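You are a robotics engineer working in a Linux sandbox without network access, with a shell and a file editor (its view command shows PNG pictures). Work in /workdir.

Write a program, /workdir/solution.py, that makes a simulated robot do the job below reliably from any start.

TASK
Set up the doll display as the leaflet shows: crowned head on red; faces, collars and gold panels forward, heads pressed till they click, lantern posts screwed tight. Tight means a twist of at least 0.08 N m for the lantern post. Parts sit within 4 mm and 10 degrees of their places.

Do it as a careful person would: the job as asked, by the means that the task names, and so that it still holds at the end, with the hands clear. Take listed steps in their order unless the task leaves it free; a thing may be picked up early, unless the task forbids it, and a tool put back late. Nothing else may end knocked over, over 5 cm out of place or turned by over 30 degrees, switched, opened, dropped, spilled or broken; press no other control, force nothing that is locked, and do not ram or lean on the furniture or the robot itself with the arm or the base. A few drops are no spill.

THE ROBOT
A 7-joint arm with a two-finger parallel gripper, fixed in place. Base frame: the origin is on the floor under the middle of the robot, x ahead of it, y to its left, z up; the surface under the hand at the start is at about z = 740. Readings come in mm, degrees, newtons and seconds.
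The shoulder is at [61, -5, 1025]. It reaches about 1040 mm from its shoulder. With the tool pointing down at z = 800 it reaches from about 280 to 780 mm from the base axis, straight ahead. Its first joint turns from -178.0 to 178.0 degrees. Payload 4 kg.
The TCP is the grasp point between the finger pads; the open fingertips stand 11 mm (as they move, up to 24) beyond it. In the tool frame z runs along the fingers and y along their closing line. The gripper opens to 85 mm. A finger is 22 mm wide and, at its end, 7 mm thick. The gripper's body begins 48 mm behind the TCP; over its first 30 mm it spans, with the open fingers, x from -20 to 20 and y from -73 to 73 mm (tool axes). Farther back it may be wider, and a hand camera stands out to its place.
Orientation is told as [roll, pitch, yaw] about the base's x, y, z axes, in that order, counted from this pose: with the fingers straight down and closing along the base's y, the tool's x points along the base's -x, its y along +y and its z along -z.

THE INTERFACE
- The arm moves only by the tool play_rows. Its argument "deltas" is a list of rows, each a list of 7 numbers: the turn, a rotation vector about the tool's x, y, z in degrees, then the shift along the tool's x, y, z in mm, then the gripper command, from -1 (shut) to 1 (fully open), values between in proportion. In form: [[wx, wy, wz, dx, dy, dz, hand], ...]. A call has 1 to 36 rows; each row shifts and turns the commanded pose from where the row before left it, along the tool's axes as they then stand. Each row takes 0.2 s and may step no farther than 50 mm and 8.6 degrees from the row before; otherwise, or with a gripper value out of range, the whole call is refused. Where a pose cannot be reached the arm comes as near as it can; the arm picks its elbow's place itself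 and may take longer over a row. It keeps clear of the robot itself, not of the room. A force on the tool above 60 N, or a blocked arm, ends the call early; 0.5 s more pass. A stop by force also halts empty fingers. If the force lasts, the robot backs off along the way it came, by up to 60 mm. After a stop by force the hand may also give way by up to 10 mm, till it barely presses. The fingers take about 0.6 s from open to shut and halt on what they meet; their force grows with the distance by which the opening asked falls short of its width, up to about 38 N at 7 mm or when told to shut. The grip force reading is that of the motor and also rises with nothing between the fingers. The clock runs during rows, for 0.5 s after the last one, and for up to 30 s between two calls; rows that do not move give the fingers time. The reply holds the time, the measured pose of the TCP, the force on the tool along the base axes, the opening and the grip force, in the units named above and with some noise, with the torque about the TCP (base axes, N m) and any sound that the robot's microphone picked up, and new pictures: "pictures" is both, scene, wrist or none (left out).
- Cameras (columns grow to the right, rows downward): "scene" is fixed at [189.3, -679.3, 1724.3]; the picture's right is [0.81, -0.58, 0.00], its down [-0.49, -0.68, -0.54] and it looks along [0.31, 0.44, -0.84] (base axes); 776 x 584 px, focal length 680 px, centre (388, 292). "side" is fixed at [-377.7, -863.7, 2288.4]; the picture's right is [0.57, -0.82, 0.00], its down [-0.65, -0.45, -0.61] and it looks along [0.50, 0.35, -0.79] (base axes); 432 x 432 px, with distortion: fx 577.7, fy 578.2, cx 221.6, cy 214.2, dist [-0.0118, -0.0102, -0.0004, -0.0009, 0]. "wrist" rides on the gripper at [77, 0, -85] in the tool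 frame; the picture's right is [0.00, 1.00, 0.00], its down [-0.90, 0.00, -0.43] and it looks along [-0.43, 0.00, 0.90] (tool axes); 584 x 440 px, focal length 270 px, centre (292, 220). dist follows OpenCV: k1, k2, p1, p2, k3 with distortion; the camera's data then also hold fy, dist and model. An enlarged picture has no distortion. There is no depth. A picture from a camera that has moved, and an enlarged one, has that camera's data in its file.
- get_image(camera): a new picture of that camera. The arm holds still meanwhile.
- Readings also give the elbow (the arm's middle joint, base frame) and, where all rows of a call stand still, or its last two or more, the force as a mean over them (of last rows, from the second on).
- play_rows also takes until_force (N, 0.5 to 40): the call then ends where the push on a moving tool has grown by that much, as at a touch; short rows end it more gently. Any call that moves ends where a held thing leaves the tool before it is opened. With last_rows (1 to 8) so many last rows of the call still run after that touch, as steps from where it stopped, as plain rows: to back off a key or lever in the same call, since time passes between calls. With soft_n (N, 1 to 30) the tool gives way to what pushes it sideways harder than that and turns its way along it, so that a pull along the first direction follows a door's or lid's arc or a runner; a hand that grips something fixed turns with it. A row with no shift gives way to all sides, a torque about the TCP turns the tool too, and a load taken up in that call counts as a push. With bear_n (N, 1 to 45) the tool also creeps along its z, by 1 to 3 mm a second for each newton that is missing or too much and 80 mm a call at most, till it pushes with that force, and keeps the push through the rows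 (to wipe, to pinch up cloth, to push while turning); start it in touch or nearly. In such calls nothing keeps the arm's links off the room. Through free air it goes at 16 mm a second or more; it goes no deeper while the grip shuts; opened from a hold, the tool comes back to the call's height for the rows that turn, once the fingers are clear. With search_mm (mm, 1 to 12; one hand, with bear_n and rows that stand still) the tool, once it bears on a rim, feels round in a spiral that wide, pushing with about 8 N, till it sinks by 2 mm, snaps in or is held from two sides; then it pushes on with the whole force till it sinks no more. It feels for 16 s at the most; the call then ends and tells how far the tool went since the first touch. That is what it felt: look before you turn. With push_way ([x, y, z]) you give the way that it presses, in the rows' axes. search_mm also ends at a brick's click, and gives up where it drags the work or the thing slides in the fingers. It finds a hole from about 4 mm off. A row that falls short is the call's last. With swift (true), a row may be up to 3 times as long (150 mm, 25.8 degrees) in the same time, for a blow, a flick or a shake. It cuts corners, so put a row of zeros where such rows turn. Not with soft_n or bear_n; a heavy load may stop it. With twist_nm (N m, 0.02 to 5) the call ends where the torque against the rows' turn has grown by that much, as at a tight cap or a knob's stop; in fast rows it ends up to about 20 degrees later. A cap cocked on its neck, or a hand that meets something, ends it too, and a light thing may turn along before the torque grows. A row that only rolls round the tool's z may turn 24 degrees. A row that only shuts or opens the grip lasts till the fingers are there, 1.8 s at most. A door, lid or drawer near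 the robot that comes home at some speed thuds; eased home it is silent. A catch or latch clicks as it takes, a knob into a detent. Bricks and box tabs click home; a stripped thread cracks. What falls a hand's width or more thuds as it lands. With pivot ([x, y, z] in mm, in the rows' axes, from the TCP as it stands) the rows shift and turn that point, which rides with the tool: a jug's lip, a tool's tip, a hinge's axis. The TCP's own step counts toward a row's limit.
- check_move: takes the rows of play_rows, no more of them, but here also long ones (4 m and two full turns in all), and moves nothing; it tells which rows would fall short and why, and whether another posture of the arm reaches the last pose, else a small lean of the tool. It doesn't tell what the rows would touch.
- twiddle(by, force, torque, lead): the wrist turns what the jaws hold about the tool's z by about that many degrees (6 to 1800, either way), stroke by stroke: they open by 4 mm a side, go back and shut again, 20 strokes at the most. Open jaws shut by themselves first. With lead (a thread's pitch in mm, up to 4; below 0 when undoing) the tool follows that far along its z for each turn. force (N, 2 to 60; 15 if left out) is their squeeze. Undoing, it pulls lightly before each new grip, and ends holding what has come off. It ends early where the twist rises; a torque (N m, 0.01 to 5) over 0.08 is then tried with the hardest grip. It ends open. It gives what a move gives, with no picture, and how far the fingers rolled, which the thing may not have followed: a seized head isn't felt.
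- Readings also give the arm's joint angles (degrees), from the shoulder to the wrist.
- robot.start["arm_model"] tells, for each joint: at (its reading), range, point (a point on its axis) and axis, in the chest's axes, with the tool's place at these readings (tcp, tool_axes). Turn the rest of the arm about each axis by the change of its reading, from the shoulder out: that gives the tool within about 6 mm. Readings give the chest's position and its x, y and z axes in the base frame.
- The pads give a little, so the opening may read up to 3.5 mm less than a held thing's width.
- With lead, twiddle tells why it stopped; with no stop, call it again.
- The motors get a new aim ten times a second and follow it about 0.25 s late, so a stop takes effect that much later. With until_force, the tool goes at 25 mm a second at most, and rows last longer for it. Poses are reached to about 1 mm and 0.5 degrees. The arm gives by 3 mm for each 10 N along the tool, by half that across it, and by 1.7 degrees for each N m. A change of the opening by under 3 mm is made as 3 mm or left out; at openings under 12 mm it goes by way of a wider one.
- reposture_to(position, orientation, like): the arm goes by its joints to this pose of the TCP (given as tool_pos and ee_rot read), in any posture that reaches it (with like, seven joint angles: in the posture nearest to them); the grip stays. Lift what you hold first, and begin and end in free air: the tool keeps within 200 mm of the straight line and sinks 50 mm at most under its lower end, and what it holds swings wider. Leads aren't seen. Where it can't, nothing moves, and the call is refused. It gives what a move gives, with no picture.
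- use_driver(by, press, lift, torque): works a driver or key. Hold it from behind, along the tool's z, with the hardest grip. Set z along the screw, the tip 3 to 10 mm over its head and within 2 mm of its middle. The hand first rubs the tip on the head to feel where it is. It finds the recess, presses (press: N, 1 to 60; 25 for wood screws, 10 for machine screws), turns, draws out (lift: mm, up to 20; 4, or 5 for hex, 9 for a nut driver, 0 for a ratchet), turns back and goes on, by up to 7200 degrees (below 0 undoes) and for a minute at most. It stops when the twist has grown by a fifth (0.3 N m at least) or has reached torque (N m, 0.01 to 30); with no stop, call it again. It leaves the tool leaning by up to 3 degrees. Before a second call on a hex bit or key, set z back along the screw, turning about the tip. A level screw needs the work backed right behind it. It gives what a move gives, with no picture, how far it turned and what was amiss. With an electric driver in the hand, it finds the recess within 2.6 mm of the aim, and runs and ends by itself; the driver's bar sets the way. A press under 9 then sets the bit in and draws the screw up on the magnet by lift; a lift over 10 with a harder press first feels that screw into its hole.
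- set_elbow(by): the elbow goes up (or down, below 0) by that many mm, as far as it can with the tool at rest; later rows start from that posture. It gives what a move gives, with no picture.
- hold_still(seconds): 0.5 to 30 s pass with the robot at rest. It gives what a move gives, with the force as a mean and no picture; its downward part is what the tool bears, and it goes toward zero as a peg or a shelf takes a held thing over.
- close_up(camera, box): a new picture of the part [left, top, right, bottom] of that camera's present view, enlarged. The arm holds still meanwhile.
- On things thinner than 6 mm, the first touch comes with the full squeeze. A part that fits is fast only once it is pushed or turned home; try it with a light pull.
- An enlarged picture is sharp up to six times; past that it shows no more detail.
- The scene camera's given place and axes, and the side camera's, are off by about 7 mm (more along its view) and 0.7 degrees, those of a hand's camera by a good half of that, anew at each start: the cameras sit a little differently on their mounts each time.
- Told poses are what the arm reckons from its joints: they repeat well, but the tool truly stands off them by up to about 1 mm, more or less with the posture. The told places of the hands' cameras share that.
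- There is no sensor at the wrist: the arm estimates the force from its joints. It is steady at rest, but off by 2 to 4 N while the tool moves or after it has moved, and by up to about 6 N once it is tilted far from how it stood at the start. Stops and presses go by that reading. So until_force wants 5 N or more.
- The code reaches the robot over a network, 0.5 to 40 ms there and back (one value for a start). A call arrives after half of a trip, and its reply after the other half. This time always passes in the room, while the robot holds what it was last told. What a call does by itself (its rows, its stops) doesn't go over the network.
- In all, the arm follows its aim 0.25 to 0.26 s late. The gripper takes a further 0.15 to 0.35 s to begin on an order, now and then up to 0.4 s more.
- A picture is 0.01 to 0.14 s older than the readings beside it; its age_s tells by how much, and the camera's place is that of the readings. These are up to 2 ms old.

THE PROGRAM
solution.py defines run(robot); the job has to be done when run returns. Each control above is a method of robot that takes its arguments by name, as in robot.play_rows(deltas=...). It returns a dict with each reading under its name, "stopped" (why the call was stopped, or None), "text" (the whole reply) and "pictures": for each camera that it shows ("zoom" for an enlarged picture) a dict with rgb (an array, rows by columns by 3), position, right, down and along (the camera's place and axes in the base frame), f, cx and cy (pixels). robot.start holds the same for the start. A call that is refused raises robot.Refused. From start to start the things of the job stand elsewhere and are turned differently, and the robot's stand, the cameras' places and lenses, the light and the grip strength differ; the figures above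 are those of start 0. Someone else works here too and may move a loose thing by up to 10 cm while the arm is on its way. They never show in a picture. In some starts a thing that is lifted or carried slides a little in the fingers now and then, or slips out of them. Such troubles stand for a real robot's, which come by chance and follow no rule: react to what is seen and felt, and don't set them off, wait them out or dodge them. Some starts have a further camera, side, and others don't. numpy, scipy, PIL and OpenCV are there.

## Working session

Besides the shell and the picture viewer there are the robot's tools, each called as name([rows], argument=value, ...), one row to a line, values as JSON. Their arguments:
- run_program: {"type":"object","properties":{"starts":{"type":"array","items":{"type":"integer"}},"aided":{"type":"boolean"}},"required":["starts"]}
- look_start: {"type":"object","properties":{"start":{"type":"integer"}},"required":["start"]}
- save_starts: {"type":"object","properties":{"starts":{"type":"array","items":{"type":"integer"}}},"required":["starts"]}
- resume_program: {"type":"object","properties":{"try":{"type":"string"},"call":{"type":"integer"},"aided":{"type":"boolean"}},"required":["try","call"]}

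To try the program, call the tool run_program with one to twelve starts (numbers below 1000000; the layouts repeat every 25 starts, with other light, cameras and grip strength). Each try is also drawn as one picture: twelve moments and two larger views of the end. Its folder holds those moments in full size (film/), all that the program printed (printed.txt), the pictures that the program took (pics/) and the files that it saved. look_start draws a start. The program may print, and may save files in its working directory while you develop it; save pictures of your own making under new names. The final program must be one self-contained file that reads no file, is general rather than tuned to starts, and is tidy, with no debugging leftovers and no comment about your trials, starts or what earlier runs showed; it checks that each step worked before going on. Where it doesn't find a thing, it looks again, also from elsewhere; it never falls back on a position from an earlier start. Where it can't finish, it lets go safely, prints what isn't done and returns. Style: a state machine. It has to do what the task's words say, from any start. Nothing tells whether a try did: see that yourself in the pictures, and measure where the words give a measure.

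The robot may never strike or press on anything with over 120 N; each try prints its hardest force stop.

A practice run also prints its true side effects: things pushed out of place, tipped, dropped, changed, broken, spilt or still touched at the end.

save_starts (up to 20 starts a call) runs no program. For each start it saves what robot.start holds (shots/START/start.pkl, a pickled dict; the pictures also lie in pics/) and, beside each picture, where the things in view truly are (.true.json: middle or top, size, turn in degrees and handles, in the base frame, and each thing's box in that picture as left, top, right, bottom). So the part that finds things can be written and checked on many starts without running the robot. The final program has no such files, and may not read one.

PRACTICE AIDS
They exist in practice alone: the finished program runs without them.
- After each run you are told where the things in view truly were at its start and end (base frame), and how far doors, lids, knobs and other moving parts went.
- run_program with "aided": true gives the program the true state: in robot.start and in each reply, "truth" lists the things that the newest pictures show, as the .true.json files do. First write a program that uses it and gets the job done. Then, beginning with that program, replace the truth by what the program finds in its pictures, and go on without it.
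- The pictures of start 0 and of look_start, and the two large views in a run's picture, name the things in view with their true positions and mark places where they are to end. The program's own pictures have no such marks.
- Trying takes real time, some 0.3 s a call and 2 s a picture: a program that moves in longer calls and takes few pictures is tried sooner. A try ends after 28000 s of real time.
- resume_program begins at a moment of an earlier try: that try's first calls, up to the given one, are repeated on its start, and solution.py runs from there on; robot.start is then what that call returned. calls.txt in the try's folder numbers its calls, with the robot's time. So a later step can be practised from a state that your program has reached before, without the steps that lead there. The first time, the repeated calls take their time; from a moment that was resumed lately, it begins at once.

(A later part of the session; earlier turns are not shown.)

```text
truly, at the start (base frame, mm): doll plinth middle [764.0, 40.0, 768.0], turned -156.0 degrees; screen panel middle [519.0, 271.0, 806.0], turned -76.0 degrees; screen panel middle [567.0, 283.0, 806.0], turned -76.0 degrees; screen panel middle [616.0, 295.0, 806.0], turned -76.0 degrees; rush mat middle [741.0, 242.0, 747.0], turned 135.0 degrees; blue doll body middle [403.0, 291.0, 761.0], turned -11.0 degrees; tree tub middle [543.0, 113.0, 753.0], turned -83.0 degrees; green toy tree middle [746.0, -168.0, 775.0], turned 25.0 degrees; lantern globe middle [526.0, -33.0, 757.0], turned -60.0 degrees; rush mat middle [478.0, 419.0, 747.0], turned -61.0 degrees; red doll body middle [426.0, 110.0, 761.0], turned 160.0 degrees; tree tub middle [534.0, -111.0, 753.0], turned 4.0 degrees; pink toy tree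 middle [602.0, -166.0, 775.0], turned -60.0 degrees; lantern globe middle [427.0, -26.0, 757.0], turned -32.0 degrees; capped doll head middle [484.0, -184.0, 754.0], turned -47.0 degrees; lantern post middle [532.0, -281.0, 752.0], turned 30.0 degrees
truly, at the end (base frame, mm): doll plinth middle [764.0, 40.0, 768.0], turned -156.0 degrees; screen panel middle [519.0, 271.0, 806.0], turned -76.0 degrees; screen panel middle [567.0, 283.0, 806.0], turned -76.0 degrees; screen panel middle [616.0, 295.0, 806.0], turned -76.0 degrees; rush mat middle [741.0, 242.0, 747.0], turned 135.0 degrees; blue doll body middle [403.0, 291.0, 761.0], turned -11.0 degrees; tree tub middle [543.0, 113.0, 753.0], turned -83.0 degrees; green toy tree middle [746.0, -168.0, 775.0], turned 25.0 degrees; lantern globe middle [526.0, -33.0, 757.0], turned -60.0 degrees; rush mat middle [478.0, 419.0, 747.0], turned -61.0 degrees; red doll body middle [426.0, 110.0, 761.0], turned 160.0 degrees; tree tub middle [534.0, -111.0, 753.0], turned 4.0 degrees; pink toy tree middle [602.0, -166.0, 775.0], turned -60.0 degrees; lantern globe middle [427.0, -26.0, 757.0], turned -32.0 degrees; capped doll head middle [484.0, -184.0, 754.0], turned -47.0 degrees; lantern post middle [532.0, -281.0, 752.0], turned 30.0 degrees
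 6), yaws=(), pitches=(0, 135), cants=(0,), cost=0),), lead=9.2, rests=(array([[1., 0., 0., 0.],
       [0., 1., 0., 0.],
       [0., 0., 1., 0.],
       [0., 0., 0., 1.]]), array([[ 1.,  0.,  0.,  0.],
       [ 0., -1., -0.,  0.],
       [ 0.,  0., -1., 26.],
       [ 0.,  0.,  0.,  1.]]), array([[ 1. ,  0. ,  0. ,  0. ],
       [ 0. ,  0.1, -1. , 12.9],
       [ 0. ,  1. ,  0.1, 13.9],
       [ 0. ,  0. ,  0. ,  1. ]])), usual=1, proud=0, plain=1), seat=array([[  1.,   0.,   0., -82.],
       [  0.,   1.,   0., -60.],
       [  0.,   0.,   1.,   0.],
       [  0.,   0.,   0.,   1.]]), part=None, placed=False, done=False, clicked=False, turned=0, troubles=7, fumbles=7, states=16) is not in list
tub: Job(kind=Kind(name='tub', shape=<<run_path>.Shape object at 0x7f1f884dcb00>, colour='wood', period=0, grips=(Grip(height=24, width=34, depths=(18, 14, 10, 6), yaws=(), pitches=(0, 135), cants=(0,), cost=0),), lead=9.2, rests=(array([[1., 0., 0., 0.],
       [0., 1., 0., 0.],
       [0., 0., 1., 0.],
       [0., 0., 0., 1.]]), array([[ 1.,  0.,  0.,  0.],
       [ 0., -1., -0.,  0.],
       [ 0.,  0., -1., 26.],
       [ 0.,  0.,  0.,  1.]]), array([[ 1. ,  0. ,  0. ,  0. ],
       [ 0. ,  0.1, -1. , 12.9],
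       [ 0. ,  1. ,  0.1, 13.9],
       [ 0. ,  0. ,  0. ,  1. ]])), usual=1, proud=0, plain=1), seat=array([[  1.,   0.,   0., -82.],
       [  0.,   1.,   0., -60.],
       [  0.,   0.,   1.,   0.],
       [  0.,   0.,   0.,   1.]]), part=None, placed=False, done=False, clicked=False, turned=0, troubles=8, fumbles=8, states=18) is not in list
tub: Job(kind=Kind(name='tub', shape=<<run_path>.Shape object at 0x7f1f884dcb00>, colour='wood', period=0, grips=(Grip(height=24, width=34, depths=(18, 14, 10, 6), yaws=(), pitches=(0, 135), cants=(0,), cost=0),), lead=9.2, rests=(array([[1., 0., 0., 0.],
       [0., 1., 0., 0.],
       [0., 0., 1., 0.],
       [0., 0., 0., 1.]]), array([[ 1.,  0.,  0.,  0.],
       [ 0., -1., -0.,  0.],
       [ 0.,  0., -1., 26.],
       [ 0.,  0.,  0.,  1.]]), array([[ 1. ,  0. ,  0. ,  0. ],
       [ 0. ,  0.1, -1. , 12.9],
       [ 0. ,  1. ,  0.1, 13.9],
       [ 0. ,  0. ,  0. ,  1. ]])), usual=1, proud=0, plain=1), seat=array([[  1.,   0.,   0., -82.],
       [  0.,   1.,   0., -60.],
       [  0.,   0.,   1.,   0.],
       [  0.,   0.,   0.,   1.]]), part=None, placed=False, done=False, clicked=False, turned=0, troubles=9, fumbles=9, states=20) is not in list
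Not done: mat, mat, blue body, red body, capped head, crowned head

start 427: the program ran to its end; ended at 240 s after 185 calls; force stops 0; side effects: none; picture: runs/033_start427/film.png
truly, at the start (base frame, mm): doll plinth middle [595.0, 244.0, 768.0], turned 179.0 degrees; screen panel middle [563.0, 456.0, 806.0], turned -109.0 degrees; screen panel middle [610.0, 440.0, 806.0], turned -109.0 degrees; screen panel middle [658.0, 424.0, 806.0], turned -109.0 degrees; rush mat middle [367.0, 215.0, 747.0], turned -6.0 degrees; blue doll body middle [373.0, 325.0, 761.0], turned 78.0 degrees; tree tub middle [378.0, 16.0, 753.0], turned -103.0 degrees; green toy tree middle [528.0, 94.0, 775.0], turned 115.0 degrees; lantern globe middle [408.0, -68.0, 757.0], turned 133.0 degrees; rush mat middle [461.0, 563.0, 747.0], turned -40.0 degrees; red doll body middle [437.0, 425.0, 761.0], turned -9.0 degrees; tree tub middle [415.0, -298.0, 753.0], turned 137.0 degrees; pink toy tree middle [453.0, 9.0, 775.0], turned -34.0 degrees; lantern globe middle [434.0, -181.0, 757.0], turned 45.0 degrees; capped doll head middle [512.0, 26.0, 754.0], turned 51.0 degrees; lantern post middle [609.0, -202.0, 752.0], turned -91.0 degrees
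truly, at the end (base frame, mm): doll plinth middle [595.0, 244.0, 768.0], turned 179.0 degrees; screen panel middle [563.0, 456.0, 806.0], turned -109.0 degrees; screen panel middle [610.0, 440.0, 806.0], turned -109.0 degrees; screen panel middle [658.0, 424.0, 806.0], turned -109.0 degrees; rush mat middle [367.0, 215.0, 747.0], turned -6.0 degrees; blue doll body middle [373.0, 325.0, 761.0], turned 78.0 degrees; tree tub middle [378.0, 16.0, 753.0], turned -103.0 degrees; green toy tree middle [528.0, 94.0, 775.0], turned 115.0 degrees; lantern globe middle [408.0, -68.0, 757.0], turned 133.0 degrees; rush mat middle [461.0, 563.0, 747.0], turned -40.0 degrees; red doll body middle [437.0, 425.0, 761.0], turned -9.0 degrees; tree tub middle [678.0, 302.0, 777.0], turned -165.0 degrees; pink toy tree middle [453.0, 9.0, 775.0], turned -34.0 degrees; lantern globe middle [434.0, -181.0, 757.0], turned 45.0 degrees; capped doll head middle [512.0, 26.0, 754.0], turned 51.0 degrees; lantern post middle [609.0, -202.0, 752.0], turned -91.0 degrees
tub: it slipped out of the fingers
tub: discover() got an unexpected keyword argument 'usual'
tub: discover() got an unexpected keyword argument 'usual'
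tub: discover() got an unexpected keyword argument 'usual'
tub: discover() got an unexpected keyword argument 'usual'
tub: discover() got an unexpected keyword argument 'usual'
tub: discover() got an unexpected keyword argument 'usual'
tub: discover() got an unexpected keyword argument 'usual'
tub: discover() got an unexpected keyword argument 'usual'
tub: discover() got an unexpected keyword argument 'usual'
Not done: tub, tub, green tree, pink tree

start 434: the program ran to its end; ended at 235 s after 184 calls; force stops 0; side effects: none; picture: runs/033_start434/film.png
truly, at the start (base frame, mm): doll plinth middle [549.0, 46.0, 768.0], turned -7.0 degrees; screen panel middle [680.0, 279.0, 806.0], turned -96.0 degrees; screen panel middle [730.0, 274.0, 806.0], turned -96.0 degrees; screen panel middle [780.0, 268.0, 806.0], turned -96.0 degrees; rush mat middle [492.0, 270.0, 747.0], turned -49.0 degrees; blue doll body middle [522.0, 421.0, 761.0], turned -154.0 degrees; tree tub middle [744.0, -104.0, 753.0], turned -7.0 degrees; green toy tree middle [759.0, 143.0, 775.0], turned 108.0 degrees; lantern globe middle [395.0, -293.0, 757.0], turned -134.0 degrees; rush mat middle [678.0, 402.0, 747.0], turned 143.0 degrees; red doll body middle [403.0, 228.0, 761.0], turned -97.0 degrees; tree tub middle [538.0, -108.0, 753.0], turned 102.0 degrees; pink toy tree middle [658.0, -284.0, 775.0], turned 47.0 degrees; lantern globe middle [423.0, -123.0, 757.0], turned 36.0 degrees; capped doll head middle [632.0, -350.0, 754.0], turned 175.0 degrees; lantern post middle [739.0, -293.0, 752.0], turned 44.0 degrees
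truly, at the end (base frame, mm): doll plinth middle [549.0, 46.0, 768.0], turned -7.0 degrees; screen panel middle [680.0, 279.0, 806.0], turned -96.0 degrees; screen panel middle [730.0, 274.0, 806.0], turned -96.0 degrees; screen panel middle [780.0, 268.0, 806.0], turned -96.0 degrees; rush mat middle [492.0, 270.0, 747.0], turned -49.0 degrees; blue doll body middle [522.0, 421.0, 761.0], turned -154.0 degrees; tree tub middle [570.0, 31.0, 777.0], turned -28.0 degrees; green toy tree middle [759.0, 143.0, 775.0], turned 108.0 degrees; lantern globe middle [395.0, -293.0, 757.0], turned -134.0 degrees; rush mat middle [678.0, 402.0, 747.0], turned 143.0 degrees; red doll body middle [403.0, 228.0, 761.0], turned -97.0 degrees; tree tub middle [538.0, -108.0, 753.0], turned 102.0 degrees; pink toy tree middle [658.0, -284.0, 775.0], turned 47.0 degrees; lantern globe middle [423.0, -123.0, 757.0], turned 36.0 degrees; capped doll head middle [632.0, -350.0, 754.0], turned 175.0 degrees; lantern post middle [739.0, -293.0, 752.0], turned 44.0 degrees
tub: it slipped out of the fingers
tub: discover() got an unexpected keyword argument 'usual'
tub: discover() got an unexpected keyword argument 'usual'
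tub: discover() got an unexpected keyword argument 'usual'
tub: discover() got an unexpected keyword argument 'usual'
tub: discover() got an unexpected keyword argument 'usual'
tub: discover() got an unexpected keyword argument 'usual'
tub: discover() got an unexpected keyword argument 'usual'
tub: discover() got an unexpected keyword argument 'usual'
tub: discover() got an unexpected keyword argument 'usual'
Not done: tub, tub, green tree, pink tree

start 442: the program ran to its end; ended at 246 s after 186 calls; force stops 0; side effects: none; picture: runs/033_start442/film.png
truly, at the start (base frame, mm): doll plinth middle [618.0, 72.0, 768.0], turned -95.0 degrees; screen panel middle [575.0, 328.0, 806.0], turned -97.0 degrees; screen panel middle [625.0, 322.0, 806.0], turned -97.0 degrees; screen panel middle [674.0, 316.0, 806.0], turned -97.0 degrees; rush mat middle [422.0, 482.0, 747.0], turned 137.0 degrees; blue doll body middle [415.0, 241.0, 761.0], turned 108.0 degrees; tree tub middle [437.0, -307.0, 753.0], turned -132.0 degrees; green toy tree middle [675.0, -323.0, 775.0], turned -118.0 degrees; lantern globe middle [475.0, -395.0, 757.0], turned -140.0 degrees; rush mat middle [841.0, 117.0, 747.0], turned -101.0 degrees; red doll body middle [423.0, 4.0, 761.0], turned 19.0 degrees; tree tub middle [511.0, -137.0, 753.0], turned -78.0 degrees; pink toy tree middle [412.0, -68.0, 775.0], turned 177.0 degrees; lantern globe middle [495.0, -220.0, 757.0], turned -100.0 degrees; capped doll head middle [538.0, -303.0, 754.0], turned -143.0 degrees; lantern post middle [414.0, -170.0, 752.0], turned -124.0 degrees
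truly, at the end (base frame, mm): doll plinth middle [618.0, 72.0, 768.0], turned -95.0 degrees; screen panel middle [575.0, 328.0, 806.0], turned -97.0 degrees; screen panel middle [625.0, 322.0, 806.0], turned -97.0 degrees; screen panel middle [674.0, 316.0, 806.0], turned -97.0 degrees; rush mat middle [422.0, 482.0, 747.0], turned 137.0 degrees; blue doll body middle [415.0, 241.0, 761.0], turned 108.0 degrees; tree tub middle [577.0, 8.0, 777.0], turned 87.0 degrees; green toy tree middle [675.0, -323.0, 775.0], turned -118.0 degrees; lantern globe middle [475.0, -395.0, 757.0], turned -140.0 degrees; rush mat middle [841.0, 117.0, 747.0], turned -101.0 degrees; red doll body middle [423.0, 4.0, 761.0], turned 19.0 degrees; tree tub middle [511.0, -137.0, 753.0], turned -78.0 degrees; pink toy tree middle [412.0, -68.0, 775.0], turned 177.0 degrees; lantern globe middle [495.0, -220.0, 757.0], turned -100.0 degrees; capped doll head middle [538.0, -303.0, 754.0], turned -143.0 degrees; lantern post middle [414.0, -170.0, 752.0], turned -124.0 degrees
tub: it slipped out of the fingers
tub: discover() got an unexpected keyword argument 'usual'
tub: discover() got an unexpected keyword argument 'usual'
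tub: discover() got an unexpected keyword argument 'usual'
tub: discover() got an unexpected keyword argument 'usual'
tub: discover() got an unexpected keyword argument 'usual'
tub: discover() got an unexpected keyword argument 'usual'
tub: discover() got an unexpected keyword argument 'usual'
tub: discover() got an unexpected keyword argument 'usual'
tub: discover() got an unexpected keyword argument 'usual'
Not done: tub, tub, green tree, pink tree

start 448: the program ran to its end; ended at 251 s after 186 calls; force stops 0; side effects: none; picture: runs/033_start448/film.png
truly, at the start (base frame, mm): doll plinth middle [598.0, 62.0, 768.0], turned -91.0 degrees; screen panel middle [673.0, 302.0, 806.0], turned -77.0 degrees; screen panel middle [722.0, 313.0, 806.0], turned -77.0 degrees; screen panel middle [770.0, 324.0, 806.0], turned -77.0 degrees; rush mat middle [537.0, 303.0, 747.0], turned -125.0 degrees; blue doll body middle [511.0, 531.0, 761.0], turned 109.0 degrees; tree tub middle [485.0, -246.0, 753.0], turned -89.0 degrees; green toy tree middle [458.0, 46.0, 775.0], turned -176.0 degrees; lantern globe middle [379.0, 24.0, 757.0], turned -44.0 degrees; rush mat middle [418.0, 137.0, 747.0], turned 153.0 degrees; red doll body middle [566.0, 416.0, 761.0], turned 101.0 degrees; tree tub middle [432.0, -133.0, 753.0], turned 7.0 degrees; pink toy tree middle [764.0, -38.0, 775.0], turned -18.0 degrees; lantern globe middle [550.0, -314.0, 757.0], turned 150.0 degrees; capped doll head middle [725.0, -264.0, 754.0], turned 50.0 degrees; lantern post middle [395.0, -244.0, 751.0], turned 142.0 degrees
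truly, at the end (base frame, mm): doll plinth middle [598.0, 62.0, 768.0], turned -91.0 degrees; screen panel middle [673.0, 302.0, 806.0], turned -77.0 degrees; screen panel middle [722.0, 313.0, 806.0], turned -77.0 degrees; screen panel middle [770.0, 324.0, 806.0], turned -77.0 degrees; rush mat middle [537.0, 303.0, 747.0], turned -125.0 degrees; blue doll body middle [511.0, 531.0, 761.0], turned 109.0 degrees; tree tub middle [493.0, -257.0, 753.0], turned 32.0 degrees; green toy tree middle [458.0, 46.0, 775.0], turned -176.0 degrees; lantern globe middle [379.0, 24.0, 757.0], turned -44.0 degrees; rush mat middle [418.0, 137.0, 747.0], turned 153.0 degrees; red doll body middle [566.0, 416.0, 761.0], turned 101.0 degrees; tree tub middle [432.0, -133.0, 753.0], turned 7.0 degrees; pink toy tree middle [764.0, -38.0, 775.0], turned -18.0 degrees; lantern globe middle [550.0, -314.0, 757.0], turned 150.0 degrees; capped doll head middle [725.0, -264.0, 754.0], turned 50.0 degrees; lantern post middle [395.0, -244.0, 751.0], turned 142.0 degrees
tub: it slipped out of the fingers
tub: discover() got an unexpected keyword argument 'usual'
tub: discover() got an unexpected keyword argument 'usual'
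tub: discover() got an unexpected keyword argument 'usual'
tub: discover() got an unexpected keyword argument 'usual'
tub: discover() got an unexpected keyword argument 'usual'
tub: discover() got an unexpected keyword argument 'usual'
tub: discover() got an unexpected keyword argument 'usual'
tub: discover() got an unexpected keyword argument 'usual'
tub: discover() got an unexpected keyword argument 'usual'
Not done: tub, tub, green tree, pink tree
```

```bash
cd /workdir; cat dev/hooks.py; cat dev/inject2.py; cat dev/mk.sh
```

```text
# ======== development hooks
import time, pickle, os, sys, traceback
np.set_printoptions(precision=1, suppress=True, linewidth=200)
LOG = open('log.txt', 'w', buffering=1); os.makedirs('v', exist_ok=True); DEV = dict(n=0, t0=time.time(), b=None)
LIMIT = 4200; PATCH = lambda b: None
KINDS = {k.name: k for k in list(globals().values()) if isinstance(k, Kind)}
def log(*a): print('%4d %5.0f' % (DEV['n'], DEV['b'].arm.reply.get('clock', 0)), *a, file=LOG)
def world(b):
    T = b.fixtures + b.parts
    return [(t.kind.name, t.place, None if t.holder is None else 'arm' if t.holder is b.arm else T.index(t.holder)) for t in T]
def wrap_state(name):
    f = getattr(Builder, name)
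    def g(self):
        DEV['b'] = self; t = time.process_time(); log('==', name, self.job.kind.name if name != 'choose' else '')
        if name in ('choose', 'carry', 'screw', 'inspect'):
            T = self.fixtures + self.parts
            pickle.dump(dict(world=world(self), jobs=[(T.index(j.part) if j.part else None, j.placed, j.done) for j in self.jobs], mount=self.camera.mount, tone=self.camera.tone, table=self.table, opening=self.arm.opening, state=name, job=self.jobs.index(self.job),
                             transfer=self.transfer and (self.job.kind.grips.index(self.transfer.grip) if self.transfer.grip in self.job.kind.grips else 0, self.transfer.grasp, self.transfer.goal, self.transfer.gaps),
                             goal=self.goal and (self.goal.place, self.goal.holder and T.index(self.goal.holder))), open('v/state%04d.pkl' % DEV['n'], 'wb'))
        try: r = f(self)
        except Exception as e:
            log('  !!', repr(e), '' if isinstance(e, Trouble) else traceback.format_exc()); raise
        if name == 'plan' and (self.goal is None or r == self.put_down): log('  plan', 'put_down' if self.holding else 'pluck', self.transfer.grip, self.transfer.gaps, 'cpu %.1f' % (time.process_time() - t))
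        elif name == 'plan':
            tr = self.transfer; g = tr.grasp
            log('  plan', self.goal.holder.kind.name if self.goal.holder else 'table', 'w', tr.grip.width, 'gaps', tr.gaps, 'cost %.1f' % tr.cost, 'tilt', round(180 - lean(self.job.part.pose @ g)), round(180 - lean(tr.goal @ g)), 'cpu %.1f' % (time.process_time() - t))
        if name in ('survey', 'search'): log('  lost', [t.kind.name for t in self.lost], 'askew', [t.kind.name for t in self.things if t.askew], 'cpu %.1f' % (time.process_time() - t), 'mount', difference(inverse(CAMERA) @ self.camera.mount, np.eye(4)))
        return r
    setattr(Builder, name, g)
for _n in 'survey search choose plan approach grip carry insert slot_in press release verify adjust_head put_down screw recover inspect give_up report unwind wiggle'.split(): wrap_state(_n)
def wrap_fit(name):
    f = globals()[name]
    def g(thing, views, things, *a, **k):
        top = sys._getframe(1).f_code.co_name not in ('best_fit', 'recognise', 'calibrate', 'fit_held', 'pinpoint'); before = thing.pose
        q = f(thing, views, things, *a, **k); views = views if isinstance(views, list) else [views]
        if top: log('  %s %s q=%s' % (name, thing.kind.name, q and round(q, 2)), 'view', [getattr(v, 'id', 0) for v in views][:3], 'moved', difference(thing.pose, before) if name != 'fit_held' else difference(inverse(views[0].tool) @ thing.pose, inverse(views[0].tool) @ before))
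        if top and len(views) == 1 and name != 'spin': DEV.setdefault('fits', []).append((views[0].id, thing.kind.name, before, thing.pose)); pickle.dump(DEV['fits'], open('v/fits.pkl', 'wb'))
        return q
    globals()[name] = g
for _n in ('fit', 'best_fit', 'pinpoint', 'fit_held'): wrap_fit(_n)
def wrap_cam(name):
    f = getattr(Camera, name)
    def g(self, *a):
        v = f(self, *a); v.id = DEV['n']; p = DEV['pic']
        pickle.dump(dict(pic=dict(jpg=cv2.imencode('.png', p['rgb'])[1], f=p['f'], cx=p['cx'], cy=p['cy']), pose=v.tool, gap=self.arm.gap, mount=self.mount, tone=v.tone, world=world(DEV['b'])), open('v/%04d.pkl' % v.id, 'wb'))
        return v
    setattr(Camera, name, g)
_disc = discover
def discover(lost, views, *a):
    _disc(lost, views, *a)
    for t in lost:
        if t.known and DEV['b'].set_up: log('  found', t.kind.name, t.centre, 'lean %.0f' % lean(t.pose), 'askew' * t.askew, [v.id for v in views][-3:])
wrap_cam('wide'); wrap_cam('zoom')
class Spy:
    def __init__(s, r): s.r = r; s.start = r.start; s.Refused = r.Refused
    def __getattr__(s, name):
        def g(**k):
            if time.time() - DEV['t0'] > LIMIT: raise KeyboardInterrupt('dev wall-clock guard')
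            r = getattr(s.r, name)(**k); DEV['n'] += 1
            if name in ('get_image', 'close_up'): DEV['pic'] = list(r['pictures'].values())[0]
            b = DEV['b']; extra = ''
            if name == 'play_rows' and 'until_force' in k and b.holding and b.goal:
                P = shift(*r['tool_pos']); P[:3, :3] = Rotation.from_euler('xyz', r['ee_rot'], degrees=True).as_matrix() @ FLIP[:3, :3]
                extra = difference(inverse(b.goal.pose) @ P @ b.job.part.place, np.eye(4))
            if name in ('set_elbow', 'reposture_to') or r.get('stopped') or r.get('heard') or 'until_force' in k or (name == 'play_rows' and not np.any(np.array(k['deltas'])[:, :6])):
                log('   ', name[:5], k.get('until_force', ''), extra, 'F', r['contact_force'], 'Tz', r['torque'][2], 'gap', r['finger_gap'], 'q3', r['joint angles'][2], np.round(r['joint angles']).astype(int) if name != 'play_rows' else '', 'HEARD ' + str(r['heard']) if r.get('heard') else '', str(r['stopped'] or '')[:50])
            return r
        return g
def restore(b, run, n):
    S = pickle.load(open('/workdir/runs/%s/v/state%04d.pkl' % (run, n), 'rb')); T = b.fixtures + b.parts; DEV['n'] = n
    for t, (_, place, h) in zip(T, S['world']): t.place, t.holder = place, None if h is None else b.arm if h == 'arm' else T[h]
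    for j, (p, placed, done) in zip(b.jobs, S['jobs']): j.part, j.placed, j.done = None if p is None else T[p], placed, done
    b.camera.mount, b.camera.tone, b.table, b.arm.opening, b.job, b.set_up = S['mount'], S['tone'], S['table'], S['opening'], b.jobs[S['job']], True
    if S['transfer']: b.transfer = Transfer(b.job.kind.grips[S['transfer'][0]], *S['transfer'][1:], 0)
    if S['goal']: b.goal = Thing(b.job.kind, S['goal'][0], None if S['goal'][1] is None else T[S['goal'][1]])
    b.jobs[-3:] = sorted(b.jobs[-3:], key=lambda job: job.seat[0, 3] * apply(inverse(b.plinth.pose), SHOULDER)[0])
    first = getattr(b, S['state']); b.survey = first; PATCH(b)
def run(robot):
    b = DEV['b'] = Builder(Spy(robot))
    if RESUME: restore(b, *RESUME)
    if STOP: setattr(b, STOP, lambda: None)
    try: b.run()
    finally: log('end real %.0f cpu %.0f' % (time.time() - DEV['t0'], time.process_time())); pickle.dump((world(b), b.table), open('v/end.pkl', 'wb'))
# ======== injected drops on a part of the job (practice only)
START=int(os.getcwd().split('start')[-1]);INJ=dict(rng=np.random.default_rng(START),done=set())
GROUPS=[([PANEL],[PANEL]),([MAT,*BODIES,*HEADS],[*BODIES,*HEADS]),([TUB,*TREES],[TUB,*TREES])]
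DO,DROP=GROUPS[START//25%3]
_choose=Builder.choose
def choose(self): self.jobs=[j for j in self.jobs if j.kind in DO];return _choose(self)
Builder.choose=choose
_follow=Arm.follow
def follow(self,path,*a,**k):
    b=DEV['b'];rng=INJ['rng'];fr=sys._getframe(1)
    if fr.f_code.co_name=='travel' and fr.f_back.f_code.co_name=='carry' and b.job not in INJ['done']:
        INJ['done'].add(b.job)
        if b.job.kind in DROP and rng.random()<0.8:
            n=int(len(path)*rng.uniform(0,.95))
            _follow(self,path[:n]);self.opening=min(self.gap+10,85);log('  INJECT drop',b.job.kind.name,b.job.part.centre,'in plinth',apply(inverse(b.plinth.pose),b.job.part.centre))
            _follow(self,path[n:n+2],rest=3);self.opening=0;path=path[n+2:];k['rest']=5
    return _follow(self,path,*a,**k)
Arm.follow=follow
# mk.sh [RESUME tuple] [STOP state] [extra file]
cd /workdir; cat src/[a-f]_*.py dev/hooks.py $3 > solution.py; echo "RESUME=${1:-None}; STOP=${2:-None}" >> solution.py; python -m py_compile solution.py
```

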